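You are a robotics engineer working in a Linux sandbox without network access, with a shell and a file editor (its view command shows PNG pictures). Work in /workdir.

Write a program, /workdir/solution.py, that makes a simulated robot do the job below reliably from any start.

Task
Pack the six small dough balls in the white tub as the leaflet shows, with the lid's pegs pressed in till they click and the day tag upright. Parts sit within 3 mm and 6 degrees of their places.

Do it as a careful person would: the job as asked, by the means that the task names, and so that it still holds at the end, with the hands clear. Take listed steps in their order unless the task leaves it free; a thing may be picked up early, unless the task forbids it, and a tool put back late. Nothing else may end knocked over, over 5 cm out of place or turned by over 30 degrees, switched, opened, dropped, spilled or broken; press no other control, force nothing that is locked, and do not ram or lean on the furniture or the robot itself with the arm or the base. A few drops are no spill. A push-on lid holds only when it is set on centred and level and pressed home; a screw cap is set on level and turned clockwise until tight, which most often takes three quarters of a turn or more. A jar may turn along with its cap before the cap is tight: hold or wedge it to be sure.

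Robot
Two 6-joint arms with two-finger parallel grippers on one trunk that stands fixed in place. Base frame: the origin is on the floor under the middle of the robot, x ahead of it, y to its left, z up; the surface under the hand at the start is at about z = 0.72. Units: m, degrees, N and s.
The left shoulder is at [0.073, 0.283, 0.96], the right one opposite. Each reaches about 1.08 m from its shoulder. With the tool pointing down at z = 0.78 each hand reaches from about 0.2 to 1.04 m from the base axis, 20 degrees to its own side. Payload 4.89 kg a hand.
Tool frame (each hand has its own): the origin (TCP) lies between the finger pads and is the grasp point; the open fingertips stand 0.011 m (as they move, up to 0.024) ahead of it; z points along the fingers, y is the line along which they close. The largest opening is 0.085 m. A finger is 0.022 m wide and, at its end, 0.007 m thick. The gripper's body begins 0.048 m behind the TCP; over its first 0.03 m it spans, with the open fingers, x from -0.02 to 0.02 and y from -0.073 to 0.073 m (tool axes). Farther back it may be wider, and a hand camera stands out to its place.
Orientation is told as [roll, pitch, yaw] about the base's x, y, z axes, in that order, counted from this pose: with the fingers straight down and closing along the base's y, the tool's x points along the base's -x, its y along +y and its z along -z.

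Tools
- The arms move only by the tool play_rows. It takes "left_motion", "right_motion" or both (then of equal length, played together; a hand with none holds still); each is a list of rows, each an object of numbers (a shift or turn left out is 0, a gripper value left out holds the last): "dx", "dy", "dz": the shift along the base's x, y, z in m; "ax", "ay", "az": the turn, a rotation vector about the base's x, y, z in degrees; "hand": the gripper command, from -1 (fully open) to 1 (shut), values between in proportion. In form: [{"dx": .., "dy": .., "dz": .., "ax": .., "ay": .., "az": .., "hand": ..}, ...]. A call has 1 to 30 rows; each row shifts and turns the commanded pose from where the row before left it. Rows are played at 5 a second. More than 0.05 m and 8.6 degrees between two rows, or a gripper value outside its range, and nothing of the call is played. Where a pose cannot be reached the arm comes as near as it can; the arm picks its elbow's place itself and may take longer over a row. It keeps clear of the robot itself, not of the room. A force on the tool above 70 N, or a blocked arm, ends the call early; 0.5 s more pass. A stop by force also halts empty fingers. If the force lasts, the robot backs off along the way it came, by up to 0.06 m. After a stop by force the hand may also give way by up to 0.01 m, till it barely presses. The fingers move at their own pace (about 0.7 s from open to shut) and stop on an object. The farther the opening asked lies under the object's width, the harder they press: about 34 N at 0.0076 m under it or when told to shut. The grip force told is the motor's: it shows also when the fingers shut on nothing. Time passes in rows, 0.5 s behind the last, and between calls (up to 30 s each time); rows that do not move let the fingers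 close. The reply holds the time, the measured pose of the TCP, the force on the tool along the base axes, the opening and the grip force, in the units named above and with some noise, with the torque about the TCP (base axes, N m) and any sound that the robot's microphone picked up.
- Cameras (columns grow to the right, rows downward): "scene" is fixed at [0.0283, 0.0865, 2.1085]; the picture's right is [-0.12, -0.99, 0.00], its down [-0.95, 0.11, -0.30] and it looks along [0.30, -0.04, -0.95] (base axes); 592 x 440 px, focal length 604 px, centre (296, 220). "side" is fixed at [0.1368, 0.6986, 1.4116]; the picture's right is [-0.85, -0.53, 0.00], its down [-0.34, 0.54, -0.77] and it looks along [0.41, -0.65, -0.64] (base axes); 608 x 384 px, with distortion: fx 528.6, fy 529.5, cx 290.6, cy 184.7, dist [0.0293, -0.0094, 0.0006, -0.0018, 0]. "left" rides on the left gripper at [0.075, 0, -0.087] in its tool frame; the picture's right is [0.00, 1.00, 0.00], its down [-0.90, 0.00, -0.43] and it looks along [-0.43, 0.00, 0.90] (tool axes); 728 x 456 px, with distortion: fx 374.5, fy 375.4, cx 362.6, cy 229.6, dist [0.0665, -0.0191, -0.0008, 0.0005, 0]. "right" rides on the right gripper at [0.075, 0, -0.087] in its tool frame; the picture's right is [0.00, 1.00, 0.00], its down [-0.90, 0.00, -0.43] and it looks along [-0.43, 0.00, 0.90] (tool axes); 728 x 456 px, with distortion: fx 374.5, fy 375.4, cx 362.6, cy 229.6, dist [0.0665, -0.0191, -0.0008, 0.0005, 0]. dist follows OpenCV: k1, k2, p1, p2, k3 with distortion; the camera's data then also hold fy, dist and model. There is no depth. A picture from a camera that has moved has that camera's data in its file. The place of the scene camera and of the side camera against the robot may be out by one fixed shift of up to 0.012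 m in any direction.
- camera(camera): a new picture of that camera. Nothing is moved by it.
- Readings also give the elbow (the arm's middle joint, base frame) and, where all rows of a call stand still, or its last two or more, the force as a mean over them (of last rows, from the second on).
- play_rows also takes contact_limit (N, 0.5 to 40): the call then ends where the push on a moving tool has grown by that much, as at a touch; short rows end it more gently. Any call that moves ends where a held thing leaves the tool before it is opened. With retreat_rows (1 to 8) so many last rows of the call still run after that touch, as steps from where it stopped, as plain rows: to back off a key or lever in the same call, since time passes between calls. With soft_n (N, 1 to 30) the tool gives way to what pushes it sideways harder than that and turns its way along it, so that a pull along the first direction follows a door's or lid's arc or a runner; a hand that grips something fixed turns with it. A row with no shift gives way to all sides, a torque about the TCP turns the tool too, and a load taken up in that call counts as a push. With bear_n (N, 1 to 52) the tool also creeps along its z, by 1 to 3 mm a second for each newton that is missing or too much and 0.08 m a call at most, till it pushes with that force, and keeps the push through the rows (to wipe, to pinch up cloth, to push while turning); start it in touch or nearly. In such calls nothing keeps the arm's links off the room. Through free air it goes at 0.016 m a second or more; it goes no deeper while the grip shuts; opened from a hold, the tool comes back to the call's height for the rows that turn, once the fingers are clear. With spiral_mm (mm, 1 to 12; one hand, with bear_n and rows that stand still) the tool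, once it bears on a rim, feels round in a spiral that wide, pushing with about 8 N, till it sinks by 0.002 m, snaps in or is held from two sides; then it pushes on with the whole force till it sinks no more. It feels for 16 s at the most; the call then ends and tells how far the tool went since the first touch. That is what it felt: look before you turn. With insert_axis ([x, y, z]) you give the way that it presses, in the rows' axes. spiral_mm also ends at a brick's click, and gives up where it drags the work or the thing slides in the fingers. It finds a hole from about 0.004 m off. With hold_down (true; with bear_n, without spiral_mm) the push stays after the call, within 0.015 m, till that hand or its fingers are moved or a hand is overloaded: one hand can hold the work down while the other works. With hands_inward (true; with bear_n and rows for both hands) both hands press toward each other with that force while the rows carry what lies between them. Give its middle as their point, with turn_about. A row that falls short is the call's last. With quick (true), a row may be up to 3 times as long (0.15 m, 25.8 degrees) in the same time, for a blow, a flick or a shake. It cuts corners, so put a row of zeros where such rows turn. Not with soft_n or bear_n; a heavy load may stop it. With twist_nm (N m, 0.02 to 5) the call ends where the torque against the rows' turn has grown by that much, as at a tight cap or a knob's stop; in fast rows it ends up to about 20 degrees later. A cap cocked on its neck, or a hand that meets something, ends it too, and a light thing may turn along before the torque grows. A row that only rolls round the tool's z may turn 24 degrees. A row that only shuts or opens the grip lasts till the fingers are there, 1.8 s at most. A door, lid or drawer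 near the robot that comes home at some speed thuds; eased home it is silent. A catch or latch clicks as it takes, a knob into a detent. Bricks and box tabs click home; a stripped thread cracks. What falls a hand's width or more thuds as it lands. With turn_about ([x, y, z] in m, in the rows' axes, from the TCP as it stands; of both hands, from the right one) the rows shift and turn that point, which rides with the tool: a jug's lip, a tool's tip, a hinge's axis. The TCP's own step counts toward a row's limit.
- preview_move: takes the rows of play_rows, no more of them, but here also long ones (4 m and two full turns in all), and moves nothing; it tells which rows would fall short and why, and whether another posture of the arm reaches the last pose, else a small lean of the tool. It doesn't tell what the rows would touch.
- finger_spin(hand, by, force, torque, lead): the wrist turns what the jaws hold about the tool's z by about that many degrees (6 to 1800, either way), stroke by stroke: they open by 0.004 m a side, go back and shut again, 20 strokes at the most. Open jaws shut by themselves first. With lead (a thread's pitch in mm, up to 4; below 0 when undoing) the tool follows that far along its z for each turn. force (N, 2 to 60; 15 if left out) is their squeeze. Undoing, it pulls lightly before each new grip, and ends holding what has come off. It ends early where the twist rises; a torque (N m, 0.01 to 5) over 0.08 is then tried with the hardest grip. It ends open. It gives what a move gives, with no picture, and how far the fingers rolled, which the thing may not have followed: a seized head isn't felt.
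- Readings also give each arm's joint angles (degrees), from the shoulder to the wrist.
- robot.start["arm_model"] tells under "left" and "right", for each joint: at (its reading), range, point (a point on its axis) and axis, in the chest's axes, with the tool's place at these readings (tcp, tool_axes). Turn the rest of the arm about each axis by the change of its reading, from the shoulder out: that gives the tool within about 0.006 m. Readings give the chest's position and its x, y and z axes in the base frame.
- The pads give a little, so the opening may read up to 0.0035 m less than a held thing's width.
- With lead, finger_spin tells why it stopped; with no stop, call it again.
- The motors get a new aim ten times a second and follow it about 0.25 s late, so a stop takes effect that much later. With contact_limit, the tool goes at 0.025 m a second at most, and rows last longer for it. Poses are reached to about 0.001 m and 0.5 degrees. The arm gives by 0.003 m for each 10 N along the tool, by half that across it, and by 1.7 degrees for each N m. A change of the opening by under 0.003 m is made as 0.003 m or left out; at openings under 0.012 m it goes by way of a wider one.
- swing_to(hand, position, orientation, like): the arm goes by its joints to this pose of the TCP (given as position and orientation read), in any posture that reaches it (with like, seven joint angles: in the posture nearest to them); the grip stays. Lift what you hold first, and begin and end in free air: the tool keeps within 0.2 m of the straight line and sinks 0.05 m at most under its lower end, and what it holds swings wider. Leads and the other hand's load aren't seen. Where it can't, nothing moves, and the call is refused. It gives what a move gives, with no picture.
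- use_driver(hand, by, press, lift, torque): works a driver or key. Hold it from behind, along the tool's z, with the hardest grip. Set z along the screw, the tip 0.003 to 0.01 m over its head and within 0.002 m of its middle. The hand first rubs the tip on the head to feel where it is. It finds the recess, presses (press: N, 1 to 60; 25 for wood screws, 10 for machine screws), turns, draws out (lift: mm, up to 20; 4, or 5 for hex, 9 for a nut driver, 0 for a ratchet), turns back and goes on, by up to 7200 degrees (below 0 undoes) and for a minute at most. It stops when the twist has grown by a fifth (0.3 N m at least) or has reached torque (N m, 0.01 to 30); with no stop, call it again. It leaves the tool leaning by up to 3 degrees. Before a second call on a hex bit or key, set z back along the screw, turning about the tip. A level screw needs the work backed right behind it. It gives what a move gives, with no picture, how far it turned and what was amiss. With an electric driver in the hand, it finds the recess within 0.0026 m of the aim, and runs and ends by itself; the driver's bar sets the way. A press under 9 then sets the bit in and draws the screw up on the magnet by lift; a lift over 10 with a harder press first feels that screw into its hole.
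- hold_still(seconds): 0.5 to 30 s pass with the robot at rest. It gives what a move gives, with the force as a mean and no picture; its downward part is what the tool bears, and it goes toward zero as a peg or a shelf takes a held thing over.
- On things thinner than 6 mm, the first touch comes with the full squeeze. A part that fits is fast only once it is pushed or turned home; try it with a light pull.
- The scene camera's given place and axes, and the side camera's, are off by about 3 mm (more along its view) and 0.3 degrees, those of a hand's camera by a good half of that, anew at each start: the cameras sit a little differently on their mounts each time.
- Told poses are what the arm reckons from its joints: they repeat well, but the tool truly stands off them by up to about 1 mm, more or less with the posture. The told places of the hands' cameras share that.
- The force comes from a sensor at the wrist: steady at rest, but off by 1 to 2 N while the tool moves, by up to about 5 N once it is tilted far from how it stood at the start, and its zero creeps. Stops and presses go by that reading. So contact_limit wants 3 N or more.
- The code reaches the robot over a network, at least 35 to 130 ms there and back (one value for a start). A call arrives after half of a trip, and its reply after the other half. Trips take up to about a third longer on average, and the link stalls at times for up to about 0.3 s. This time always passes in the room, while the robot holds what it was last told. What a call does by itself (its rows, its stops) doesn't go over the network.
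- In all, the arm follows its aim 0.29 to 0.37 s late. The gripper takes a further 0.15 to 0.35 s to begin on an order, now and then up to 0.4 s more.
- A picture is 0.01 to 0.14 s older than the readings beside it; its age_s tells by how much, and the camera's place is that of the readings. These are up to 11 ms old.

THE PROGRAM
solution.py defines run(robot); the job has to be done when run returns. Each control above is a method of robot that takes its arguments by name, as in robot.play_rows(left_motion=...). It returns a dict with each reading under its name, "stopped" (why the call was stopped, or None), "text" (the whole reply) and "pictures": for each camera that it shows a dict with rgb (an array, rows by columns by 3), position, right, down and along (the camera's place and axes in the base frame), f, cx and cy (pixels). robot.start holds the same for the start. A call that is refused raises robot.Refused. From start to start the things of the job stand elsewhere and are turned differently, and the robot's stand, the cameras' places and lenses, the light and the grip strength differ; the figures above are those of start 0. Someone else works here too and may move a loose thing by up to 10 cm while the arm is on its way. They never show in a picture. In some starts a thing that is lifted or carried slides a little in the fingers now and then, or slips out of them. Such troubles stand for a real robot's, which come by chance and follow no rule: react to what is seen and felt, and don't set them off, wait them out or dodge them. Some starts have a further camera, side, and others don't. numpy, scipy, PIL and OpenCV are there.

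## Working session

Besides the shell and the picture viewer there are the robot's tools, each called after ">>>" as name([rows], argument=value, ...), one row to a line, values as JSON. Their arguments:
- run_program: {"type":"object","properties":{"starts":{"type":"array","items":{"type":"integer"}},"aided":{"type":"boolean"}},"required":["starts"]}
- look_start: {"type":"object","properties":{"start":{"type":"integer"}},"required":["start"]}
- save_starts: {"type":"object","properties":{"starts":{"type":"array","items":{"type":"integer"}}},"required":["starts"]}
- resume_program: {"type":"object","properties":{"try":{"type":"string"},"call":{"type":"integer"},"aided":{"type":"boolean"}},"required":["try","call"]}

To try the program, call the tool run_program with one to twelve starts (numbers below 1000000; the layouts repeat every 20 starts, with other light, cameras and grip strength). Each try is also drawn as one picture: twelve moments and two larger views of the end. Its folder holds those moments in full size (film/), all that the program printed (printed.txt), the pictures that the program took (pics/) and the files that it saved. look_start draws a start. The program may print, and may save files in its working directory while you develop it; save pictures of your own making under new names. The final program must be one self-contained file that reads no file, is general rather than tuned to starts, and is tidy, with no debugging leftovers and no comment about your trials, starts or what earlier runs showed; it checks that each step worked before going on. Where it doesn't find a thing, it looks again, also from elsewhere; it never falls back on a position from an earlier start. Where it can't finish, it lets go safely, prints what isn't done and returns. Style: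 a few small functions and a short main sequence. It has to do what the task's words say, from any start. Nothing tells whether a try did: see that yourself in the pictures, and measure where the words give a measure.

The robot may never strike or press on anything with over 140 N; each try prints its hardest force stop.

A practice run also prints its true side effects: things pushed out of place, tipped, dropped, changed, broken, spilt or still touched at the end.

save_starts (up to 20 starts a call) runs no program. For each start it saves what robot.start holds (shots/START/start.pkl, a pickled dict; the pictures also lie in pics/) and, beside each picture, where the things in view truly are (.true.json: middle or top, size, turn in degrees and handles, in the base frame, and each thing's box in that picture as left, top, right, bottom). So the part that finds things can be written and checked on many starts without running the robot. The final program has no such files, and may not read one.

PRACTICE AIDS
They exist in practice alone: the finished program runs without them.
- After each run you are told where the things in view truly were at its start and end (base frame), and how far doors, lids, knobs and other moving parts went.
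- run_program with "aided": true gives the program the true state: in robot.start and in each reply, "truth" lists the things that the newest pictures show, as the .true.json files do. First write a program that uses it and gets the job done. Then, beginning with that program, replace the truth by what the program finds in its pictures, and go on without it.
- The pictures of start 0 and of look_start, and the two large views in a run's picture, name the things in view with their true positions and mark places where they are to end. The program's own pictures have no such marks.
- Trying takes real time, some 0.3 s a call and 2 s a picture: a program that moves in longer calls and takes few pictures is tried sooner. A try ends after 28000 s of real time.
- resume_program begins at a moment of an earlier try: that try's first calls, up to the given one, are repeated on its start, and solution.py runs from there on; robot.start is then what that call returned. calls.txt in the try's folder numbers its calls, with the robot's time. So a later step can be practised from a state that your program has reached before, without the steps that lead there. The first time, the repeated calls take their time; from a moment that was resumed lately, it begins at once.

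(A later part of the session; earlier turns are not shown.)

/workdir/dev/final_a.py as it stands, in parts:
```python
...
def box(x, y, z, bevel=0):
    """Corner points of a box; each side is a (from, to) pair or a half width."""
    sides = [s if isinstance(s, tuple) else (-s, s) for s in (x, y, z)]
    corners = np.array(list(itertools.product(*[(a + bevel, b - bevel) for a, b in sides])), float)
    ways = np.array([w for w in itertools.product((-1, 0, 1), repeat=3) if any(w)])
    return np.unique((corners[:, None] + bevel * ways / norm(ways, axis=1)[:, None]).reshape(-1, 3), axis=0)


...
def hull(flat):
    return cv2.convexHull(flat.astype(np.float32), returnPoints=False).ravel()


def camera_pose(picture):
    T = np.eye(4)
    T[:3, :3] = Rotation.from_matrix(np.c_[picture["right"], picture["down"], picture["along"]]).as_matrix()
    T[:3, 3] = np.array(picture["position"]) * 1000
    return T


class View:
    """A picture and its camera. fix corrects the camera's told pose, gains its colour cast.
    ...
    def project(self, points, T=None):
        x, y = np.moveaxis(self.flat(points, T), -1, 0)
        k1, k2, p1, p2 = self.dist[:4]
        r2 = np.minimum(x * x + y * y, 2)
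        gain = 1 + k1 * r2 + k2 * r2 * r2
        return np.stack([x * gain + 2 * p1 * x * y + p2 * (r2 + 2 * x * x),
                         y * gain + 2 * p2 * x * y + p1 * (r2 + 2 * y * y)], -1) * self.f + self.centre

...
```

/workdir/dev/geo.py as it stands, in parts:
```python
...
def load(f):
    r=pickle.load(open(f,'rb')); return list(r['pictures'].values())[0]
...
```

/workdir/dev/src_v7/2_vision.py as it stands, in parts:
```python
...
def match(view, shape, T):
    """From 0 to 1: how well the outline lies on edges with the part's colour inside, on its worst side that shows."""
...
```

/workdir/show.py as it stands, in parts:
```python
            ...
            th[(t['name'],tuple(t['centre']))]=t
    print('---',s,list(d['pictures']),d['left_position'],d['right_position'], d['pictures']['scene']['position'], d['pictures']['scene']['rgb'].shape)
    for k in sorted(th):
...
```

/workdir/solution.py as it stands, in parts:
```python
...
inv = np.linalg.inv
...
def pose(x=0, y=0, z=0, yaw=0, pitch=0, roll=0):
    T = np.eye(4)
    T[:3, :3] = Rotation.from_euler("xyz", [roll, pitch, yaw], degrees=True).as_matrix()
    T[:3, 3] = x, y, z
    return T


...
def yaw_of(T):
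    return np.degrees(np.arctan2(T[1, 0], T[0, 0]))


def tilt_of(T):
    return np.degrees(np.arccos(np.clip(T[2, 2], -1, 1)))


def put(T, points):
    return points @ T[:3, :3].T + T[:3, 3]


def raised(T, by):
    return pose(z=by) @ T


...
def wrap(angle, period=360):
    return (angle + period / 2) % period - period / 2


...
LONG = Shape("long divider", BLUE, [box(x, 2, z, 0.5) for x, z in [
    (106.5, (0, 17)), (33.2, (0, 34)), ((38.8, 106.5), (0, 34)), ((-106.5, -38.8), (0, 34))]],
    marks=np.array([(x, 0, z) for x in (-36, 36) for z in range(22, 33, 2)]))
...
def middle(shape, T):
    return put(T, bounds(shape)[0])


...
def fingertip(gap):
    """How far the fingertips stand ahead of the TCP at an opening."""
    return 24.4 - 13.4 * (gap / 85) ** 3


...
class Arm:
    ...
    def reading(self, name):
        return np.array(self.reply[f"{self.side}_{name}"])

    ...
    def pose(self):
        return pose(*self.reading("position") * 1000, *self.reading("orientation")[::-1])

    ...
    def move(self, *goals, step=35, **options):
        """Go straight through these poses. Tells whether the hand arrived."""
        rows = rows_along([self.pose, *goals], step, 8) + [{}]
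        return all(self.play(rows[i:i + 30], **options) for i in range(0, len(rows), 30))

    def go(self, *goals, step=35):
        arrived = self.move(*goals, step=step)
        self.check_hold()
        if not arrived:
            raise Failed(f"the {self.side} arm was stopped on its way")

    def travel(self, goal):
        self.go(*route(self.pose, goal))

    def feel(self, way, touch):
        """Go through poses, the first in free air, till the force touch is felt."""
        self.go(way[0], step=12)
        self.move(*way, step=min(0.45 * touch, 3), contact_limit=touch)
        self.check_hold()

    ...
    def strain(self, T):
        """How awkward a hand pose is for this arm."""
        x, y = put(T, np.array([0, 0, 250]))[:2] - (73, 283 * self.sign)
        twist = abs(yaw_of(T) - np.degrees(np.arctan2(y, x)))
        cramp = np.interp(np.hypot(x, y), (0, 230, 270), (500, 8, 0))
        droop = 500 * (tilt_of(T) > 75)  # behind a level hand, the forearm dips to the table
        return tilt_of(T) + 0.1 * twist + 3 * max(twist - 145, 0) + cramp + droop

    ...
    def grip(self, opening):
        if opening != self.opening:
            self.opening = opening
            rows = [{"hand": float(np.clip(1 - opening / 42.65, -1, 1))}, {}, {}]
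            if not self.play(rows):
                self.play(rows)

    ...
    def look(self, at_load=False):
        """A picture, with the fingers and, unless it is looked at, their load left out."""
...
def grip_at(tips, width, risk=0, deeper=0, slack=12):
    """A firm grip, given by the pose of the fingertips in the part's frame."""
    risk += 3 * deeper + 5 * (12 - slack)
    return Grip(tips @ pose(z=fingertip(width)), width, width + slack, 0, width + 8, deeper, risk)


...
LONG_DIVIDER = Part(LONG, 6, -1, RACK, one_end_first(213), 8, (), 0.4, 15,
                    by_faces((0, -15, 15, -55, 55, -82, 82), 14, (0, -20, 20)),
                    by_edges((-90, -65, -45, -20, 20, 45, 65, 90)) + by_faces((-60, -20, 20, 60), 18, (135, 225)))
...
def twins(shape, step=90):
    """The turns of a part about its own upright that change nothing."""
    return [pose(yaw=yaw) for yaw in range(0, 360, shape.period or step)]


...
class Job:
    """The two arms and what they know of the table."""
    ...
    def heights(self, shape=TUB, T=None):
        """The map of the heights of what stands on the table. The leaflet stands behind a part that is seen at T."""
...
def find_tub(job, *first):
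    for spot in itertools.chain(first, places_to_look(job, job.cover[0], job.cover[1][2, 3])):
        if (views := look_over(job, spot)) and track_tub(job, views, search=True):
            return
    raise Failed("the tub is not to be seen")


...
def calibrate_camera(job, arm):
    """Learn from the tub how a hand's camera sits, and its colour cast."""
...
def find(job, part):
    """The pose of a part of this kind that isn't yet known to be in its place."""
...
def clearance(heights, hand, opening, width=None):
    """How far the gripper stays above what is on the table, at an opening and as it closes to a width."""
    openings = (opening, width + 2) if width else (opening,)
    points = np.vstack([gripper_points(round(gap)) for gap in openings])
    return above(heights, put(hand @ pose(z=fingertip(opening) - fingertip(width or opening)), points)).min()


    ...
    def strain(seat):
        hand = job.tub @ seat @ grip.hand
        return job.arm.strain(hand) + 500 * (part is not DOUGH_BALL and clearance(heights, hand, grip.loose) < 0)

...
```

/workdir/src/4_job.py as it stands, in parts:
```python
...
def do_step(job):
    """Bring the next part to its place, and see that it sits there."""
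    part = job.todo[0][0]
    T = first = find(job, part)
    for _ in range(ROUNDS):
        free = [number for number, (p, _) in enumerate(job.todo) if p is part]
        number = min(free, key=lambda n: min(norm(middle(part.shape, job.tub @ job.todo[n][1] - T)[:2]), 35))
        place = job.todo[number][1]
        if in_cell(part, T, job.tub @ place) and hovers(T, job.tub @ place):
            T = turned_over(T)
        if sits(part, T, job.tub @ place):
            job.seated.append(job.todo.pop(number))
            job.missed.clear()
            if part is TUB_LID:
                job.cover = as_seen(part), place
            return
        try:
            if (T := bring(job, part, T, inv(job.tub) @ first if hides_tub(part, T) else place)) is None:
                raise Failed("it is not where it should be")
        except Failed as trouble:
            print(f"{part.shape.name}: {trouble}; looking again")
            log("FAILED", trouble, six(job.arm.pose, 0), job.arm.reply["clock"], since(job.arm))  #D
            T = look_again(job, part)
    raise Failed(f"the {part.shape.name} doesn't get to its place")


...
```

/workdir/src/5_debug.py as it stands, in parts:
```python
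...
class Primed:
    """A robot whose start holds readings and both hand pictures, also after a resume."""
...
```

```bash
cd /workdir; tail -70 dev/exp_043.py; cat runs/043_start300/printed.txt | cut -c1-260 | tail -40; cat build.sh; cat src/5_debug.py
```

```text
def grasped(arm): arm.trip = [arm.reply["clock"], 0.0, arm.pose]
def travelled(arm):
    if getattr(arm, "trip", None):
        arm.trip[1] += arm.distance_to(arm.trip[2]); arm.trip[2] = arm.pose
def since(arm):
    return f"| since grasp {arm.reply['clock'] - arm.trip[0]:.1f} s {arm.trip[1]:.0f} mm" if getattr(arm, "trip", None) and arm.load else ""
PARTS = [LONG_DIVIDER, SHORT_DIVIDER, DOUGH_BALL, TUB_LID, LOCKING_PEG, DAY_TAG]
STOP = [-1]
def keep(job):
    if len(job.todo) <= STOP[0]: raise Failed("practice ends here")
    index = lambda items: [([p is part for p in PARTS].index(True), T) for part, T in items]
    state = dict(clock=job.arm.reply["clock"], tub=job.tub, cover=(job.cover[0].name, job.cover[1]), todo=index(job.todo), seated=index(job.seated),
                 loose=index(job.loose), fixtures=job.fixtures, cams=[(a.fix, a.gains) for a in job.arms], arm=job.arm.side, opening=[a.opening for a in job.arms], stands=index(job.stands), ball_fell=job.ball_fell)
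    with open("states.pkl", "ab") as f: pickle.dump(state, f)
def restore(job, state):
    job.tub, job.cover, job.fixtures = state["tub"], ({"tub": TUB, "lid": as_seen(TUB_LID)}[state["cover"][0]], state["cover"][1]), state["fixtures"]
    job.todo, job.seated, job.loose = ([(PARTS[i], T) for i, T in state[k]] for k in ("todo", "seated", "loose"))
    for a, (a.fix, a.gains), a.opening in zip(job.arms, state["cams"], state["opening"]): pass
    job.arm = job.arms[state["arm"] == "left"]
    job.stands, job.ball_fell = [(PARTS[i], T) for i, T in state.get("stands", [])], state.get("ball_fell", False)
DROPS, DROPPED, DICE = {}, {}, []
def practice_drop(job):
    arm, name = job.arm, job.arm.load.part.shape.name
    if not DICE: DICE.append(np.random.default_rng(int(abs(job.tub[0, 3] * 1000)) + DROPS.get("seed", 0)))
    chance, most = DROPS.get(name, (0, 0))
    key = (name, len(job.todo))
    if DROPPED.get(key, 0) >= most or DICE[0].random() > chance: return
    DROPPED[key] = DROPPED.get(key, 0) + 1
    arm.drop_at = arm.reply["clock"] + DICE[0].uniform(*DROPS.get("when", (0.8, 8.5)))
_play = Arm.play
def play(self, rows, **options):
    at = getattr(self, "drop_at", None)
    if not self.load: self.drop_at = None
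    elif at is not None and not options and (k := max(int((at - self.reply["clock"] - 0.3) * 5), 0)) < len(rows):
        rows, self.drop_at, self.opening = [dict(r) for r in rows[:k + 4]], None, min(self.gap + 8, 85)
        rows[k]["hand"] = float(1 - self.opening / 42.65)
        if len(rows[k]) == 1: rows[k]["dz"] = 0.0003
        _play(self, rows[:27] + [{}] * 3)
        log("PRACTICE DROP", self.load.part.shape.name, since(self))
        return False
    return _play(self, rows, **options)
Arm.play = play

def run(robot):
    job = Job(Spy(Primed(robot)))
    find_tub(job); calibrate_camera(job, job.arm); arm = job.arm
    T = find(job, LONG_DIVIDER); part = LONG_DIVIDER
    def rel(T): log("TUB", six(job.tub), "rel", put(inv(job.tub), middle(LONG, T)).round(1), round(wrap(yaw_of(T) - yaw_of(job.tub), 180), 1))
    rel(T)
    hand = pose(*middle(LONG, T), yaw_of(job.tub)) @ pose(0, 0, fingertip(0), 90)
    shift = pose(*job.tub[:3, 1] * 11)
    T = inspect(job, part, drag(job, shift, hand) @ T); rel(T)
    H = job.heights()
    def best(slant, dy, slack=5):
        sin = abs(np.sin(np.radians(slant))); out = []
        for sg, x, spin, tw in itertools.product((1, -1), (-65, 65), (0, 180), twins(LONG)):
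            g = grip_at(pose(x, 0, 17 + sg * dy, 0, 0, -90) @ pose(0, 0, 0, spin), 34, 0, 6, slack)
            P = T @ tw
            if tilt_of(P @ g.hand) < 50 and arm.strain(P @ g.hand) < 60: out.append((clearance(H, P @ g.hand, g.wide, g.width), g, P))
        return max(out, key=lambda o: o[0])
    for slack, dy in ((12, 0), (5, 1.5), (5, 0)):
        c, g, P = best(0, dy, slack); hand = P @ g.hand
        arm.travel(hand @ pose(z=60)); arm.grip(g.wide)
        arm.feel([hand @ pose(z=22), hand @ pose(z=-7)], 5)
        log("slack", slack, dy, "clear", round(c, 1), "at", six(inv(hand) @ arm.pose), put(inv(job.tub), arm.pose[:3, 3]).round(1), arm.reading("force"), arm.reading("moment"), arm.gap); arm.look()
        if (slack, dy) != (5, 0): arm.go(hand @ pose(z=60))
    arm.grip(0); log("closed", arm.gap, arm.reading("grip_force"), arm.reading("force")); arm.look()
    arm.move(raised(arm.pose, 10), step=3); log("up", arm.gap, arm.reading("force")); arm.look()
    arm.move(raised(arm.pose, 60), step=8); log("up", arm.gap, arm.reading("force")); arm.look()
#!/bin/bash
cd /workdir
if [ "$1" = final ]; then cat src/[1-4]*.py | grep -v '#D$' > solution.py; else cat src/[1-5]*.py > solution.py; fi
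python -m pyflakes solution.py 2>/dev/null || python -c "import ast;ast.parse(open('solution.py').read())"
wc -l solution.py


import pickle, warnings, zlib, copy
warnings.simplefilter("ignore")
np.set_printoptions(suppress=True, precision=2, linewidth=200, legacy="1.25")
TRUTH = []
def log(*a):
    with open("log.txt", "a") as f: print(*a, file=f)
def six(T, n=1):
    v = numbers(T).round(n)
    return "[" + " ".join(f"{a:g}" for a in v + 0.0) + "]"
COUNT = [0]
class Spy:
    def __init__(self, robot): self.robot = robot
    def camera(self, **k):
        reply = self.robot.camera(**k)
        if k["camera"] != "scene": TRUTH[:] = reply.get("truth", [])
        return reply
    def __getattr__(self, name): return getattr(self.robot, name)
_run = run
def run(robot): _run(Spy(Primed(robot)))
def note(view, arm):
    COUNT[0] += 1
    view.meta = dict(n=COUNT[0], side=arm.side, gains=arm.gains, truth=list(TRUTH), gap=arm.gap)
def slim(a):
    if isinstance(a, View):
        d = {k: v for k, v in a.__dict__.items() if k not in ("rgb", "hsv", "images", "blind", "heights", "own")}
        d["own"] = zlib.compress(a.own.tobytes())
        d["blind"] = zlib.compress(a.blind.tobytes())
        d["heights"] = None if a.heights is None else zlib.compress(a.heights.tobytes(), 1)
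        return ("view", d)
    if isinstance(a, Shape): return ("shape", a.name, a.sunk)
    if isinstance(a, list): return [slim(b) for b in a]
    return a
def rec(kind, *args):
    with open("rec.pkl", "ab") as f: pickle.dump((kind, slim(list(args))), f)
def nearest(shape, T):
    c = middle(shape, T); key = {"tub": "dough tub"}.get(shape.name, shape.name)
    ts = [t for t in TRUTH if key in t["name"]]
    return (min(ts, key=lambda t: norm(np.array(t["centre"]) * 1000 - c)), c) if ts else (None, c)
def truth(shape, T):
    t, c = nearest(shape, T)
    return "" if t is None else f"| true-seen {(np.array(t['centre']) * 1000 - c).round(1)} tilt {t['tilt']}"
def inhand(arm, shape, held):
    t, c = nearest(shape, arm.pose @ held)
    return "" if t is None else f"| true in hand {((np.array(t['centre']) * 1000 - c) @ arm.pose[:3, :3]).round(1)} tilt {t['tilt']}"

class Primed:
    """A robot whose start holds readings and both hand pictures, also after a resume."""
    def __init__(self, robot):
        self.robot, self.start = robot, dict(robot.start)
        if not {"left", "right"} <= set(self.start.get("pictures") or ()):
            self.start = dict(robot.hold_still(seconds=0.5))
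            self.start["pictures"] = {s: robot.camera(camera=s)["pictures"][s] for s in ("left", "right")}
            COUNT[0] += 2
    def __getattr__(self, name): return getattr(self.robot, name)

def grasped(arm): arm.trip = [arm.reply["clock"], 0.0, arm.pose]
def travelled(arm):
    if getattr(arm, "trip", None):
        arm.trip[1] += arm.distance_to(arm.trip[2]); arm.trip[2] = arm.pose
def since(arm):
    return f"| since grasp {arm.reply['clock'] - arm.trip[0]:.1f} s {arm.trip[1]:.0f} mm" if getattr(arm, "trip", None) and arm.load else ""
PARTS = [LONG_DIVIDER, SHORT_DIVIDER, DOUGH_BALL, TUB_LID, LOCKING_PEG, DAY_TAG]
STOP = [-1]
def keep(job):
    if len(job.todo) <= STOP[0]: raise Failed("practice ends here")
    index = lambda items: [([p is part for p in PARTS].index(True), T) for part, T in items]
    state = dict(clock=job.arm.reply["clock"], tub=job.tub, cover=(job.cover[0].name, job.cover[1]), todo=index(job.todo), seated=index(job.seated),
                 loose=index(job.loose), fixtures=job.fixtures, cams=[(a.fix, a.gains) for a in job.arms], arm=job.arm.side, opening=[a.opening for a in job.arms], stands=index(job.stands), ball_fell=job.ball_fell)
    with open("states.pkl", "ab") as f: pickle.dump(state, f)
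def restore(job, state):
    job.tub, job.cover, job.fixtures = state["tub"], ({"tub": TUB, "lid": as_seen(TUB_LID)}[state["cover"][0]], state["cover"][1]), state["fixtures"]
    job.todo, job.seated, job.loose = ([(PARTS[i], T) for i, T in state[k]] for k in ("todo", "seated", "loose"))
    for a, (a.fix, a.gains), a.opening in zip(job.arms, state["cams"], state["opening"]): pass
    job.arm = job.arms[state["arm"] == "left"]
    job.stands, job.ball_fell = [(PARTS[i], T) for i, T in state.get("stands", [])], state.get("ball_fell", False)
DROPS, DROPPED, DICE = {}, {}, []
def practice_drop(job):
    arm, name = job.arm, job.arm.load.part.shape.name
    if not DICE: DICE.append(np.random.default_rng(int(abs(job.tub[0, 3] * 1000)) + DROPS.get("seed", 0)))
    chance, most = DROPS.get(name, (0, 0))
    key = (name, len(job.todo))
    if DROPPED.get(key, 0) >= most or DICE[0].random() > chance: return
    DROPPED[key] = DROPPED.get(key, 0) + 1
    arm.drop_at = arm.reply["clock"] + DICE[0].uniform(*DROPS.get("when", (0.8, 8.5)))
_play = Arm.play
def play(self, rows, **options):
    at = getattr(self, "drop_at", None)
    if not self.load: self.drop_at = None
    elif at is not None and not options and (k := max(int((at - self.reply["clock"] - 0.3) * 5), 0)) < len(rows):
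        rows, self.drop_at, self.opening = [dict(r) for r in rows[:k + 4]], None, min(self.gap + 8, 85)
        rows[k]["hand"] = float(1 - self.opening / 42.65)
        if len(rows[k]) == 1: rows[k]["dz"] = 0.0003
        _play(self, rows[:27] + [{}] * 3)
        log("PRACTICE DROP", self.load.part.shape.name, since(self))
        return False
    return _play(self, rows, **options)
Arm.play = play
```

```bash
cd /workdir; sed -n 60,130p runs/041_start300/calls.txt; ls runs/043_start300 runs/043_start300/pics | head -40; cat dev/resume.py; cat prac.sh
```

```text
60 118.3 s play_rows
61 118.4 s camera
62 118.9 s preview_move
63 118.9 s preview_move
64 120.5 s play_rows
65 122.8 s play_rows
66 122.9 s camera
67 125.5 s play_rows
68 125.6 s camera
69 128.2 s play_rows
70 129.2 s hold_still
71 130.8 s play_rows
72 134.2 s play_rows
73 136.1 s play_rows
74 137.7 s play_rows
75 138.7 s hold_still
76 140.4 s play_rows
77 142.1 s play_rows
78 144.1 s play_rows
79 145.8 s play_rows
80 145.9 s preview_move
81 149.2 s play_rows
82 151.7 s play_rows
83 151.8 s camera
84 153.6 s play_rows
85 153.6 s camera
86 155.6 s play_rows
87 155.7 s camera
88 158.9 s preview_move
89 160.7 s play_rows
90 160.7 s camera
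91 162.5 s play_rows
92 162.6 s camera
93 164.3 s play_rows
94 164.4 s camera
95 176.7 s preview_move
96 179.9 s play_rows
97 182.4 s play_rows
98 182.5 s camera
99 184.8 s play_rows
100 185.0 s camera
101 189.6 s preview_move
102 189.7 s preview_move
103 189.7 s preview_move
104 189.8 s preview_move
105 189.8 s preview_move
106 189.9 s preview_move
107 190.0 s preview_move
108 190.1 s preview_move
109 190.1 s preview_move
110 190.2 s preview_move
111 190.2 s preview_move
112 190.3 s preview_move
113 190.3 s preview_move
114 190.4 s preview_move
115 190.5 s preview_move
116 190.5 s preview_move
117 190.6 s preview_move
118 190.7 s preview_move
119 190.7 s preview_move
120 190.8 s preview_move
121 192.6 s play_rows
122 196.9 s play_rows
123 197.0 s preview_move
124 197.0 s preview_move
125 197.1 s preview_move
126 197.2 s preview_move
127 197.2 s preview_move
128 197.3 s preview_move
129 197.3 s preview_move
130 197.4 s preview_move
runs/043_start300:
calls.txt
film
film.png
log.txt
pics
printed.txt
rec.pkl
solution.py

runs/043_start300/pics:
104_left.json
104_left.png
105_right.json
105_right.png
109_scene.json
109_scene.png
112_right.json
112_right.png
114_right.json
114_right.png
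117_right.json
117_right.png
120_right.json
120_right.png
122_right.json
122_right.png
125_right.json
125_right.png
127_right.json
127_right.png
129_right.json
129_right.png
133_scene.json
133_scene.png
136_right.json
136_right.png
138_right.json
138_right.png
140_right.json
"""python dev/resume.py RUN STEP_INDEX [extra code]: builds a solution.py that goes on from that step; prints the call number."""
import sys,pickle,base64,glob
run,index=sys.argv[1],int(sys.argv[2]); states=[]
with open(f'/workdir/runs/{run}/states.pkl','rb') as f:
    while True:
        try: states.append(pickle.load(f))
        except EOFError: break
st=states[index]
calls=[l.split() for l in open(f'/workdir/runs/{run}/calls.txt')]
n=max(int(c[0]) for c in calls if float(c[1])<=st['clock']+0.051 and c[3]!='preview_move')
src="".join(open(f).read() for f in sorted(glob.glob('/workdir/src/[1-5]*.py')))
src=src.replace('''    job = Job(robot)
    try:
        find_tub(job)
        for arm in (job.other, job.arm):
            calibrate_camera(job, arm)
''','''    job = Job(Primed(robot))
    restore(job, STATE)
    try:
''')
src+=f"\nimport base64\nSTATE = pickle.loads(base64.b64decode({base64.b64encode(pickle.dumps(st))!r}))\n"+"\n".join(sys.argv[3:])+"\n"
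open('/workdir/solution.py','w').write(src); print('call',n,'clock',st['clock'],'todo',[i for i,_ in st['todo']])
#!/bin/bash
# ./prac.sh "step indices" "DROPS dict"
cd /workdir; ./build.sh; printf '\nSTEPS[:] = [STEPS[i] for i in %s]\nDROPS.update(%s)\n' "$1" "$2" >> solution.py
```

```bash
cd /workdir; cut -c1-240 runs/043_start300/log.txt | tail -40; ls runs/043_start300/pics | grep png | tail -12
```

```text
  ranked tub 0.91[548 -39 720 -93 0 0]
  ranked tub 0.89[543 -39 720 -93 0 0]
  tub [ -6.96 -39.46 -93.09] 0.89
calibrated right [0.73 -0.45 0.43 -0.07 0.15 -0.01] [542.79 -38.22 720 -92.98 0 0] [1.   1.03 1.03] [0.89, 0.32, 0.98, 0.97, 0.29]
  ranked long divider 0.32[525 -40 726 -96 0 0] 0.31[486 -212 726 -3 0 0] 0.27[478 -348 726 -3 0 0]
 SURVEY long divider [525. -40.]
  ranked lid 0.93[481 -286 720 -2 0 0]
  ranked short divider 0.42[358 -35 726 -90 0 0] 0.27[516 -73 726 -96 0 0]
  ranked dough ball 0.87[533 253 724 0 0 0] 0.86[528 173 724 0 0 0] 0.85[454 258 724 0 0 0] 0.81[448 178 724 0 0 0] 0.37[368 184 724 0 0 0] 0.25[543 -134 724 0 0 0]
  fallen:
  ranked long divider 0.96[497 -35 726 -96 0 -90]
  tub [ 0.16 -0.28  0.01] 0.94
  fallen:
  ranked long divider 0.90[496 -35 726 -96 0 -90] 0.26[528 -55 726 -96 0 90]
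  inspect long divider [496.1 -34.9 726.3 -96.1 0 -90] FREE 0.9 | true-seen [-0.   0.7 -0.3] tilt 90
TUB [542.5 -38.4 720 -93 0 0] rel [ -0.2 -29.5   6.3] -3.1
    ! right row 18 (right hand): the force on the tool changed by as mu [] [513 -36.4 751.2 -3 0 0.2] [-0.6 -0.1  0.3] 0.0
    felt [513 -36.4 751.2 -3 0 0.2] [-0.   0.3  2.5] [-0.6 -0.1  0.3]
  dragged [11 -0.6 0 0 0 0] [523.5 -37.2 751.2 -3 0.1 0.2] [-3.  -0.5  4.6]
  tub [ 0.09  0.06 -0.  ] 0.92
  fallen:
  ranked long divider 0.89[496 -35 726 -96 0 -90]
  inspect long divider [496.3 -35 726.5 -96.1 0 -90] FREE 0.89 | true-seen [-0.2  0.8 -0.5] tilt 90
TUB [542.6 -38.5 720 -93 0 0] rel [ -0.2 -29.4   6.5] -3.1
    ! right row 14 (right hand): the force on the tool changed by as mu [] [520.1 27.9 749.6 83.8 0.1 0.2] [ 0.5 -0.1 -0.1] 46.0
    felt [520.1 27.9 749.6 83.8 0.1 0.2] [0.  0.  6.6] [ 0.5 -0.1 -0.1]
slack 12 0 clear -3.8 at [0 0 -0.4 -0.1 0.1 0.2] [-65.1 -25.9  29.6] [ 0.5 -0.1 -0.1] [0.01 0.05 0.01] 46.0
    ! right row 15 (right hand): the force on the tool changed by as mu [] [521.7 27.8 747.8 83.8 0.1 0] [ 0.3 -0.3 -0.6] 38.7
    felt [521.7 27.8 747.8 83.8 0.1 0] [0.1 0.1 4.8] [ 0.3 -0.3 -0.6]
slack 5 1.5 clear -2.7 at [0.1 -0.1 -2.2 -0.1 0.1 0] [-65.1 -24.3  27.8] [ 0.3 -0.3 -0.6] [ 0.03 -0.01  0.02] 38.699999999999996
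    ! right row 14 (right hand): the force on the tool changed by as mu [] [519.8 28.4 748.9 84.1 -0.1 0.4] [ 0.3  0.2 -0.1] 38.7
    felt [519.8 28.4 748.9 84.1 -0.1 0.4] [-0.3  0.5  5.9] [ 0.3  0.2 -0.1]
slack 5 0 clear -2.9 at [0.5 0.3 -1.1 0.2 -0.1 0.4] [-65.6 -26.2  28.9] [ 0.3  0.2 -0.1] [-0.05  0.    0.02] 38.699999999999996
closed 0.0 25.9 [ 2.7 -1.1  5.2]
    ! right row 3 (right hand): the held thing left the tool; the comma [] [519.8 28.2 755.5 84.1 -0.2 0.1] [-0.5  0.3 -0.5] 0.0
up 0.0 [-0.5  0.3 -0.5]
up 0.0 [-0.2 -0.3 -0.3]
138_right.png
140_right.png
145_right.png
147_right.png
159_right.png
161_right.png
167_right.png
174_right.png
179_right.png
182_right.png
184_right.png
186_right.png
```

```bash
cd /workdir; ./build.sh; cat >> solution.py <<'EOF'

def run(robot):
    job = Job(Spy(Primed(robot)))
    find_tub(job); calibrate_camera(job, job.arm); arm = job.arm
    T = find(job, LONG_DIVIDER); part = LONG_DIVIDER
    def rel(T): log("TUB", six(job.tub), "rel", put(inv(job.tub), middle(LONG, T)).round(1), round(wrap(yaw_of(T) - yaw_of(job.tub), 180), 1))
    rel(T)
    H = job.heights()
    def best(slack=5):
        out = []
        for x, spin, tw in itertools.product((-65, 65), (0, 180), twins(LONG)):
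            g = grip_at(pose(x, 0, 17, 0, 0, -90) @ pose(0, 0, 0, spin), 34, 0, 6, slack)
            P = T @ tw
            if tilt_of(P @ g.hand) < 50 and arm.strain(P @ g.hand) < 60: out.append((clearance(H, P @ g.hand, g.wide, g.width), g, P))
        return max(out, key=lambda o: o[0])
    def say(w): log(w, put(inv(job.tub), arm.pose[:3, 3]).round(1), arm.reading("force"), arm.reading("moment"), arm.gap, arm.reading("grip_force"))
    c, g, P = best(); hand = P @ g.hand
    arm.travel(hand @ pose(z=60)); arm.grip(g.wide)
    # how deep is the floor itself?
    mid = job.tub @ pose(-65, 10, 4) @ inv(job.tub) 
    free = pose(*put(job.tub, np.array([-65, 12, 4 + fingertip(39)])), yaw_of(hand))
    arm.grip(16); arm.go(raised(free, 60)); arm.feel([raised(free, 22), raised(free, -7)], 5); say("floor at 16"); arm.go(raised(free, 60))
    arm.grip(g.wide); arm.go(hand @ pose(z=60))
    arm.feel([hand @ pose(z=22), hand @ pose(z=-7)], 5); say("first")
    arm.grip(35); say("caged")
    arm.move(hand @ pose(z=-7), step=2.25, contact_limit=5); say("second")
    arm.grip(31); say("light"); arm.look()
    arm.move(raised(arm.pose, 10), step=3); say("up")
    arm.grip(0); say("shut"); arm.look()
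    arm.move(raised(arm.pose, 60), step=8); say("up"); arm.look()
EOF
```

```text
1602 solution.py
```

>>> resume_program(try="runs/041_start300", call=81)

```text
start 300: the program ran to its end; ended at 258 s after 60 calls; force stops 0; side effects: db long is still touched; picture: runs/044_start300/film.png
truly, at the start (base frame, m): white dough tub middle [0.534, -0.037, 0.746], turned -93.0 degrees; long divider middle [0.393, -0.035, 0.743], turned -91.0 degrees; short divider middle [0.357, -0.034, 0.743], turned -91.0 degrees; short divider middle [0.321, -0.034, 0.743], turned -91.0 degrees; small dough ball middle [0.374, 0.264, 0.741], turned 86.0 degrees; small dough ball middle [0.369, 0.184, 0.741], turned 136.0 degrees; small dough ball middle [0.454, 0.258, 0.741], turned -174.0 degrees; small dough ball middle [0.449, 0.178, 0.741], turned -124.0 degrees; small dough ball middle [0.534, 0.253, 0.741], turned -74.0 degrees; small dough ball middle [0.528, 0.173, 0.741], turned -24.0 degrees; blue tub lid middle [0.48, -0.286, 0.736], turned -2.0 degrees; yellow day tag middle [0.286, -0.299, 0.748], turned -86.0 degrees; red locking peg middle [0.279, -0.202, 0.741], turned 94.0 degrees; red locking peg middle [0.282, -0.245, 0.741], turned 94.0 degrees; oiled steel tray middle [0.451, 0.218, 0.724], turned -94.0 degrees; leaflet middle [0.783, -0.092, 0.841], turned -87.0 degrees
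truly, at the end (base frame, m): white dough tub middle [0.534, -0.037, 0.746], turned -93.0 degrees; long divider middle [0.514, -0.036, 0.796], turned -96.0 degrees; short divider middle [0.357, -0.034, 0.743], turned -91.0 degrees; short divider middle [0.321, -0.034, 0.743], turned -91.0 degrees; small dough ball middle [0.374, 0.264, 0.741], turned 86.0 degrees; small dough ball middle [0.369, 0.184, 0.741], turned 136.0 degrees; small dough ball middle [0.454, 0.258, 0.741], turned -174.0 degrees; small dough ball middle [0.449, 0.178, 0.741], turned -124.0 degrees; small dough ball middle [0.534, 0.253, 0.741], turned -74.0 degrees; small dough ball middle [0.528, 0.173, 0.741], turned -24.0 degrees; blue tub lid middle [0.48, -0.286, 0.736], turned -2.0 degrees; yellow day tag middle [0.286, -0.299, 0.748], turned -86.0 degrees; red locking peg middle [0.279, -0.202, 0.741], turned 94.0 degrees; red locking peg middle [0.282, -0.245, 0.741], turned 94.0 degrees; divider rack middle [0.357, -0.034, 0.729], turned -91.0 degrees; oiled steel tray middle [0.451, 0.218, 0.724], turned -94.0 degrees
truly, parts that move: brown takeaway box left back ear turns from 90 (shut) to 0 (open) degrees: 0 at the start, 0 to 0 on the way, 0 at the end; brown takeaway box back wall turns from 90 (shut) to 0 (open) degrees: -0 at the start, -0 to -0 on the way, -0 at the end; brown takeaway box left lid wing turns from 90 (shut) to 0 (open) degrees: 0 at the start, 0 to 0 on the way, 0 at the end
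```

```bash
cd /workdir; cut -c1-240 runs/044_start300/log.txt | tail -22
```

```text
  ranked short divider 0.48[358 -35 726 -91 0 0] 0.32[517 -73 726 -95 0 0] 0.30[321 -34 726 -91 0 0]
  ranked dough ball 0.97[529 172 724 0 0 0] 0.90[449 178 724 0 0 0] 0.74[454 258 724 0 0 0] 0.70[534 253 724 0 0 0] 0.28[369 184 724 0 0 0]
  fallen:
  ranked long divider 0.92[497 -34 725 -96 0 -90]
  tub [-0.12  0.07  0.03] 0.92
  fallen:
  ranked long divider 0.88[496 -35 726 -96 0 -90]
  inspect long divider [496.4 -34.8 726.4 -96.2 0 -90] FREE 0.88 
TUB [542.8 -38.3 720 -93.1 0 0] rel [ -0.  -29.5   6.4] -3.1
    ! right row 13 (right hand): the force on the tool changed by as mu [] [557.7 26 747.5 83.8 0 0] [-0.1  0.  -0.4] 16.0
    felt [557.7 26 747.5 83.8 0 0] [-0.5  0.   7.4] [-0.1  0.  -0.4]
floor at 16 [-65.   11.5  27.5] [-0.1  0.  -0.4] [-0.03 -0.02  0.02] 16.0 0.1
    ! right row 15 (right hand): the force on the tool changed by as mu [] [520.8 27.7 748.5 83.8 0 0.2] [ 0.3  0.1 -0.4] 38.7
    felt [520.8 27.7 748.5 83.8 0 0.2] [ 0.5 -0.2  5.6] [ 0.3  0.1 -0.4]
first [-64.7 -25.5  28.5] [ 0.3  0.1 -0.4] [-0.06  0.    0.02] 38.699999999999996 0.1
caged [-64.7 -25.6  28.9] [-0.8  0.2  0.1] [-0.02 -0.03  0.01] 34.8 0.8
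    ! right row 3 (right hand): the force on the tool changed by as muc [] [520.5 27.7 747.8 83.8 0.1 0.2] [-0.8 -0.5 -0.6] 34.8
second [-64.7 -25.8  27.8] [-0.8 -0.5 -0.6] [ 0.06 -0.05  0.01] 34.8 0.1
light [-64.9 -26.1  28.1] [-0.2 -0.3 -0.6] [ 0.05 -0.01 -0.01] 34.1 17.3
up [-64.9 -26.   38. ] [ 0.   0.  -0.9] [ 0.01 -0.02  0.  ] 34.1 17.3
shut [-64.9 -26.   37.9] [-0.1 -0.4 -0.8] [ 0.03 -0.04  0.  ] 34.1 34.0
up [-65.1 -25.8  98.4] [ 0.  -0.1 -1.6] [ 0.01  0.   -0.02] 34.1 34.2
```

```bash
cd /workdir; cat > dev/w1.py <<'EOF'
import glob,re,numpy as np
for f in sorted(glob.glob('/workdir/runs/*/log.txt')):
    tub=None; seen=set()
    for l in open(f):
        m=re.match(r'calibrated \w+ \[.*?\] \[(.*?)\]',l)
        if m: tub=[float(a) for a in m.group(1).split()]
        m=re.match(r'\s*inspect (long|short) divider \[(.*?)\]',l)
        if m and tub:
            v=[float(a) for a in m.group(2).split()]
            if abs(v[5])<20: continue
            from scipy.spatial.transform import Rotation as R
            c=np.array(v[:3])+R.from_euler('xyz',[v[5],v[4],v[3]],degrees=True).apply([0,0,17])
            r=R.from_euler('z',-tub[3],degrees=True).apply(c-np.array(tub[:3]))
            key=(m.group(1),tuple((r/8).round()))
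            if abs(r[0])<110 and abs(r[1])<75 and key not in seen:
                seen.add(key); print(f.split('/')[-2],m.group(1),r.round(1),'yaw',round((v[3]-tub[3]+90)%180-90,1),'pitch',v[4],'roll',v[5])
EOF
python dev/w1.py; grep -c "PRACTICE DROP long" runs/*/log.txt | grep -v ":0" | awk -F: '{s+=$2} END {print "long drops",s}'; grep -c "PRACTICE DROP short" runs/*/log.txt | grep -v ":0" | awk -F: '{s+=$2} END {print "short drops",s}'
```

```text
009_start9 long [ -4.7  27.5 -22.2] yaw 0.4 pitch 0.9 roll -108.7
011_start6 short [23.4 -6.2 -0.7] yaw 82.0 pitch -0.4 roll -89.6
022_start16 long [-14.  -25.8  31.7] yaw 3.8 pitch 13.7 roll -92.6
023_start12 long [ 15.9 -35.7  31.8] yaw -10.5 pitch -13.7 roll 93.3
023_start12 long [ 25.  -36.3  32.8] yaw -11.9 pitch 14.3 roll 91.3
023_start12 short [-73.4 -45.6  37.7] yaw 7.0 pitch 25.7 roll 93.2
023_start14 short [ -9.8 -31.8   5.8] yaw 0.5 pitch 0.0 roll -90.0
023_start33 short [-0.6 41.7  6.1] yaw 6.0 pitch 0.0 roll 90.0
023_start33 short [35.4 -4.9 23.2] yaw 89.8 pitch 0.0 roll 180.0
023_start33 short [ 1.5 34.2  6. ] yaw 4.2 pitch 0.0 roll -90.0
023_start33 short [30.9  0.9 19.6] yaw -0.3 pitch 0.0 roll -171.5
023_start33 short [30.9  0.6 21.3] yaw -0.3 pitch -0.2 roll -169.0
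023_start7 long [  0.6 -48.    6.1] yaw -0.6 pitch 0.0 roll -90.0
023_start7 long [ 44.  -48.6   6.5] yaw -0.6 pitch 0.0 roll -90.0
023_start7 long [  5.1 -44.8  14.7] yaw -0.4 pitch 0.0 roll -58.5
023_start7 long [ 58.  -46.5   6.2] yaw -0.5 pitch 0.0 roll 90.0
023_start7 long [ 33.3 -45.5   6.5] yaw -0.9 pitch 0.0 roll 90.0
032_start1 long [ 27.  -15.1  33.1] yaw 2.4 pitch -14.6 roll -88.6
032_start1 long [ 31.1 -15.4  33.7] yaw 4.0 pitch 15.0 roll 94.6
032_start1 long [-43.3 -48.7  41.1] yaw 31.5 pitch 16.4 roll -113.2
032_start3 long [-40.3 -16.3  34.8] yaw -1.8 pitch 15.7 roll -94.5
032_start3 long [-14.9  26.3  31.7] yaw 2.1 pitch -13.7 roll 92.1
032_start4 long [ 31.3 -13.6  33.6] yaw -2.5 pitch 15.0 roll -91.9
032_start9 long [-23.8 -35.4  32.3] yaw -9.0 pitch 14.0 roll 88.4
042_start300 long [  0.1 -29.6   6.2] yaw -3.1 pitch 0.0 roll -90.0
043_start300 long [  0.  -29.8   6.3] yaw -3.1 pitch 0.0 roll -90.0
044_start300 long [ -0.2 -29.4   6.4] yaw -3.1 pitch 0.0 roll -90.0
long drops 20
short drops 19
```

```bash
cd /workdir; for d in runs/*; do if [ -f $d/printed.txt ] && ! grep -q "PRACTICE" $d/log.txt 2>/dev/null; then n=$(grep -c "looking again" $d/printed.txt); if [ "$n" != 0 ] || grep -q Stopped $d/printed.txt; then echo "$d: $(cut -c1-70 $d/printed.txt | sort | uniq -c | sed 's/; looking again//;s/  */ /g' | tr '\n' '|' | cut -c1-300)"; fi; fi; done | tail -70; ls runs | wc -l
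```

```text
runs/009_start2:  1 Stopped: no hand can get at the long divider. Not in place: long divid| 1 long divider: it doesn't go in| 1 long divider: it is not between the fingers| 1 long divider: the tub is not where it was|
runs/009_start9:  1 Stopped: the short divider doesn't get to its place. Not in place: sho| 1 long divider: the tub is not where it was| 4 short divider: it doesn't go in| 1 short divider: something is in the fingers' way|
runs/011_start10:  1 Stopped: no hand can get at the dough ball. Not in place: dough ball, |
runs/011_start2:  1 Stopped: no hand can get at the dough ball. Not in place: dough ball, | 1 short divider: it is not between the fingers|
runs/011_start6:  1 Stopped: no hand can get at the short divider. Not in place: short div| 1 short divider: it doesn't go in| 1 short divider: the tub is not to be seen|
runs/011_start9:  1 Stopped: no hand can get at the dough ball. Not in place: dough ball, | 1 dough ball: it is not between the fingers|
runs/019_start0:  1 Stopped: the peg doesn't get to its place. Not in place: peg, peg, day| 1 lid: it doesn't go in| 5 peg: it doesn't go in| 1 peg: it is not between the fingers| 3 peg: the tub is not where it was|
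runs/019_start5:  1 The tub is packed.| 1 dough ball: it is not where it was|
runs/021_start0:  1 The tub is packed.| 1 long divider: it is not between the fingers|
runs/021_start1:  1 Stopped: no day tag is to be seen. Not in place: day tag| 1 day tag: it is not between the fingers| 1 short divider: it is not between the fingers| 1 short divider: no hand can get at the short divider|
runs/021_start10:  1 The tub is packed.| 1 day tag: it is not in its place|
runs/021_start13:  1 Stopped: no peg is to be seen. Not in place: peg, day tag| 1 dough ball: it is not between the fingers| 1 dough ball: it is not where it was| 2 short divider: it is stuck|
runs/021_start4:  1 The tub is packed.| 1 short divider: it is stuck|
runs/021_start6:  1 The tub is packed.| 3 day tag: it doesn't go in| 1 day tag: no hand can get at the day tag| 2 dough ball: it is not between the fingers| 1 short divider: it is not between the fingers|
runs/021_start9:  1 Stopped: no peg is to be seen. Not in place: peg, peg, day tag| 1 dough ball: it is not between the fingers| 1 short divider: it is not between the fingers|
runs/025_start41:  1 The tub is packed.| 1 dough ball: it is not where it was|
runs/025_start42:  1 The tub is packed.| 1 day tag: it is not where it should be|
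runs/025_start48:  1 The tub is packed.| 1 dough ball: it is not between the fingers| 1 dough ball: it is not where it was|
runs/025_start49:  1 The tub is packed.| 1 dough ball: it is not where it was| 1 peg: it is not between the fingers|
runs/025_start50:  1 The tub is packed.| 2 dough ball: it is not between the fingers| 6 dough ball: it is stuck|
runs/025_start51:  1 The tub is packed.| 1 dough ball: it is not between the fingers| 1 dough ball: it is not where it was|
runs/025_start53:  1 The tub is packed.| 1 dough ball: it is not between the fingers| 1 dough ball: it is not where it was|
runs/025_start59:  1 The tub is packed.| 1 lid: it is not between the fingers|
runs/027_start100:  1 The tub is packed.| 1 dough ball: it is not where it was|
runs/027_start101:  1 Stopped: no short divider is to be seen. Not in place: short divider, | 1 long divider: the other hand has missed it| 1 long divider: the tub is not where it was| 2 short divider: it doesn't go in| 1 short divider: it is not between the fingers|
runs/027_start103:  1 The tub is packed.| 1 long divider: it is not between the fingers|
runs/028_start100:  1 The tub is packed.| 1 dough ball: it is not between the fingers|
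runs/029_start101:  1 Stopped: the long divider doesn't get to its place. Not in place: long| 12 long divider: it is not between the fingers| 2 long divider: the other hand has missed it|
runs/031_start101:  1 Stopped: the long divider doesn't get to its place. Not in place: long| 14 long divider: it is not between the fingers|
runs/032_start7:  1 Stopped: practice ends here. Not in place: dough ball, dough ball, dou|
runs/039_start204:  1 Stopped: the dough ball doesn't get to its place. Not in place: dough | 1 dough ball: it is not where it should be| 1 dough ball: the left arm was stopped on its way|
runs/040_start204:  1 The tub is packed.| 2 dough ball: it is not between the fingers| 1 dough ball: the left arm was stopped on its way|
runs/041_start300:  1 Stopped: the long divider doesn't get to its place. Not in place: long| 1 long divider: it is not between the fingers|
runs/041_start301:  1 The tub is packed.| 1 long divider: it is not between the fingers|
runs/041_start303:  1 The tub is packed.| 1 dough ball: the left arm was stopped on its way| 1 lid: it is not between the fingers| 1 lid: something is in the fingers' way|
runs/041_start304:  1 The tub is packed.| 1 dough ball: the right arm was stopped on its way|
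runs/041_start307:  1 The tub is packed.| 1 dough ball: it is not between the fingers|
143
```

```bash
cd /workdir; cat dev/ed.py; grep -n "def by_edges" -A7 src/*.py | cut -c1-170; grep -n "^def pick" -A28 src/4*.py | cut -c1-170; cat lg3.sh
```

```text
S,V,A,J,D=['/workdir/src/'+n for n in('1_shapes.py','2_vision.py','3_arm.py','4_job.py','5_debug.py')]
def sub(f,a,b):
    s=open(f).read(); assert s.count(a)==1,(f,a,s.count(a)); open(f,'w').write(s.replace(a,b))
def func(f,name,new):
    import re
    s=open(f).read(); m=re.search(r'^def '+name+r'\(.*?(?=^\S|\Z)',s,re.S|re.M); assert m,name
    open(f,'w').write(s[:m.start()]+(new.strip('\n')+'\n\n\n' if new.strip() else '')+s[m.end():])
src/4_job.py:19:def by_edges(xs):
src/4_job.py-20-    """Grips across a divider that lies flat or aslant."""
src/4_job.py-21-    return [grip_at(pose(x, 0, 17, 0, 0, slant - 90) @ pose(0, 0, -17 * sin - depth, spin),
src/4_job.py-22-                    34 * np.sqrt(1 - sin ** 2) + 4 * sin, abs(x) / 4 + 1.5 * abs(slant), 6 - depth, slack)
src/4_job.py-23-            for x in xs for slant in (-36, -24, -12, 0, 12, 24, 36) for sin in [abs(np.sin(np.radians(slant)))]
src/4_job.py-24-            for depth in (6, 0) for spin in (0, 180) for slack in (12, 5)]
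src/4_job.py-25-
src/4_job.py-26-
527:def pick(job, part, T, grip):
528-    """Take up the part that the working hand is just above."""
529-    arm, hand = job.arm, T @ grip.hand
530-    arm.grip(grip.wide)
531-    tare = arm.weight()
532-    end = hand @ pose(z=-0.7 - grip.deeper)
533-    arm.feel([hand @ pose(z=22), end], min(part.touch, 5))
534-    if arm.distance_to(end) > grip.deeper + 3.5:
535-        job.avoid(arm.pose, grip.wide)
536-        raise Failed("something is in the fingers' way")
537-    arm.close_on(grip.tight)
538-    log("  gripped", arm.opening, round(arm.gap, 1), arm.reading("grip_force"), arm.reading("force")); grasped(arm)  #D
539-    offset = numbers(inv(hand) @ arm.pose)
540-    arm.load = Load(part, grip, inv(grip.hand @ pose(offset[X], 0, offset[Z])), T)
541-    arm.check_hold()
542-    del job.missed[-1:]
543-    practice_drop(job)  #D
544-    lift(job, tare)
545-
546-
547-def measure_load(job, side_view, doubt):
548-    """Measure the load's pose in the working hand afresh, and take it if it is off by more than the doubt."""
549-    arm, (part, _, held, _) = job.arm, job.arm.load
550-    views = [arm.look(at_load=True), side_view]
551-    hand, shape, pads = views[0].hand, part.shape, inv(held) @ pose(z=-15)
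552-    job.prepare(views[:1], shape)
553-    side = put(inv(hand), side_view.T[:3, 3])[1]
554-    side_view.hide([solid for solid in gripper(arm.gap) if solid[:, 1].mean() * side > 0], hand, margin=3)
555-    rec("slide", views, shape, hand, held)  #D
#!/bin/bash
grep -v "ranked\|  tub\|weight\|fallen:\|felt\|coax\|SITS\|no reach\|options\|calibrated\|force on the tool changed\|last look\|gripped" /workdir/runs/$1/log.txt | sed 's/true-seen/ts/; s/it is not between the fingers/not held/; s/the held thing left the tool; the comm[a-z]*/SLIP/; s/inspect dough ball/ball/' | sed -n "/${2:-.}/,\$p" | head -${3:-70} | cut -c1-${4:-125}
```

```bash
cd /workdir; ls runs/044_start300/pics | grep png | tail -4; cat > dev/w2.py <<'EOF'
import sys,json,importlib.util,numpy as np,cv2,glob
spec=importlib.util.spec_from_file_location('s','/workdir/dev/final_a.py'); s=importlib.util.module_from_spec(spec); spec.loader.exec_module(s)
f=sorted(glob.glob('/workdir/runs/044_start300/pics/*_right.png'))[-1]
d=json.load(open(f[:-4]+'.json')); d=d.get('camera',d) if isinstance(d.get('camera'),dict) else d
d['rgb']=cv2.imread(f)[...,::-1]
v=s.View(d,s.pose(0.73,-0.45,0.43,-0.07,0.15,-0.01))
import pickle
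st=pickle.load(open(sorted(glob.glob('/workdir/shots/*/start.pkl'))[0],'rb'))
P=s.pose(*np.array(st['right_position'])*1000,*st['right_orientation'][::-1]); mount=s.inv(P)@s.camera_pose(st['pictures']['right'])
hand=v.told@s.inv(mount)
img=(np.power(d['rgb']/255,0.45)*255).astype(np.uint8)[...,::-1].copy(); img=cv2.resize(img,None,fx=2,fy=2)
gap=34.1; tip,h=-s.fingertip(gap),gap/2
for z,c in((44,(0,0,255)),(49,(0,255,0))):
  for sg in (1,-1):
    sol=np.vstack([s.box(15,(h,h+14),(tip+39,tip+39)),s.box(12,(h+32,h+32),(tip+z,tip+z)),s.box(20,(6,73),(60,70))])*(1,sg,1)
    p=v.project(s.put(hand,sol))*2; p=p[s.hull(p)]
    cv2.polylines(img,[p.round().astype(np.int32)],True,c,1)
cv2.imwrite('/workdir/dev/w2.png',img)
EOF
python dev/w2.py
```

```text
147_right.png
164_right.png
168_right.png
170_right.png
```

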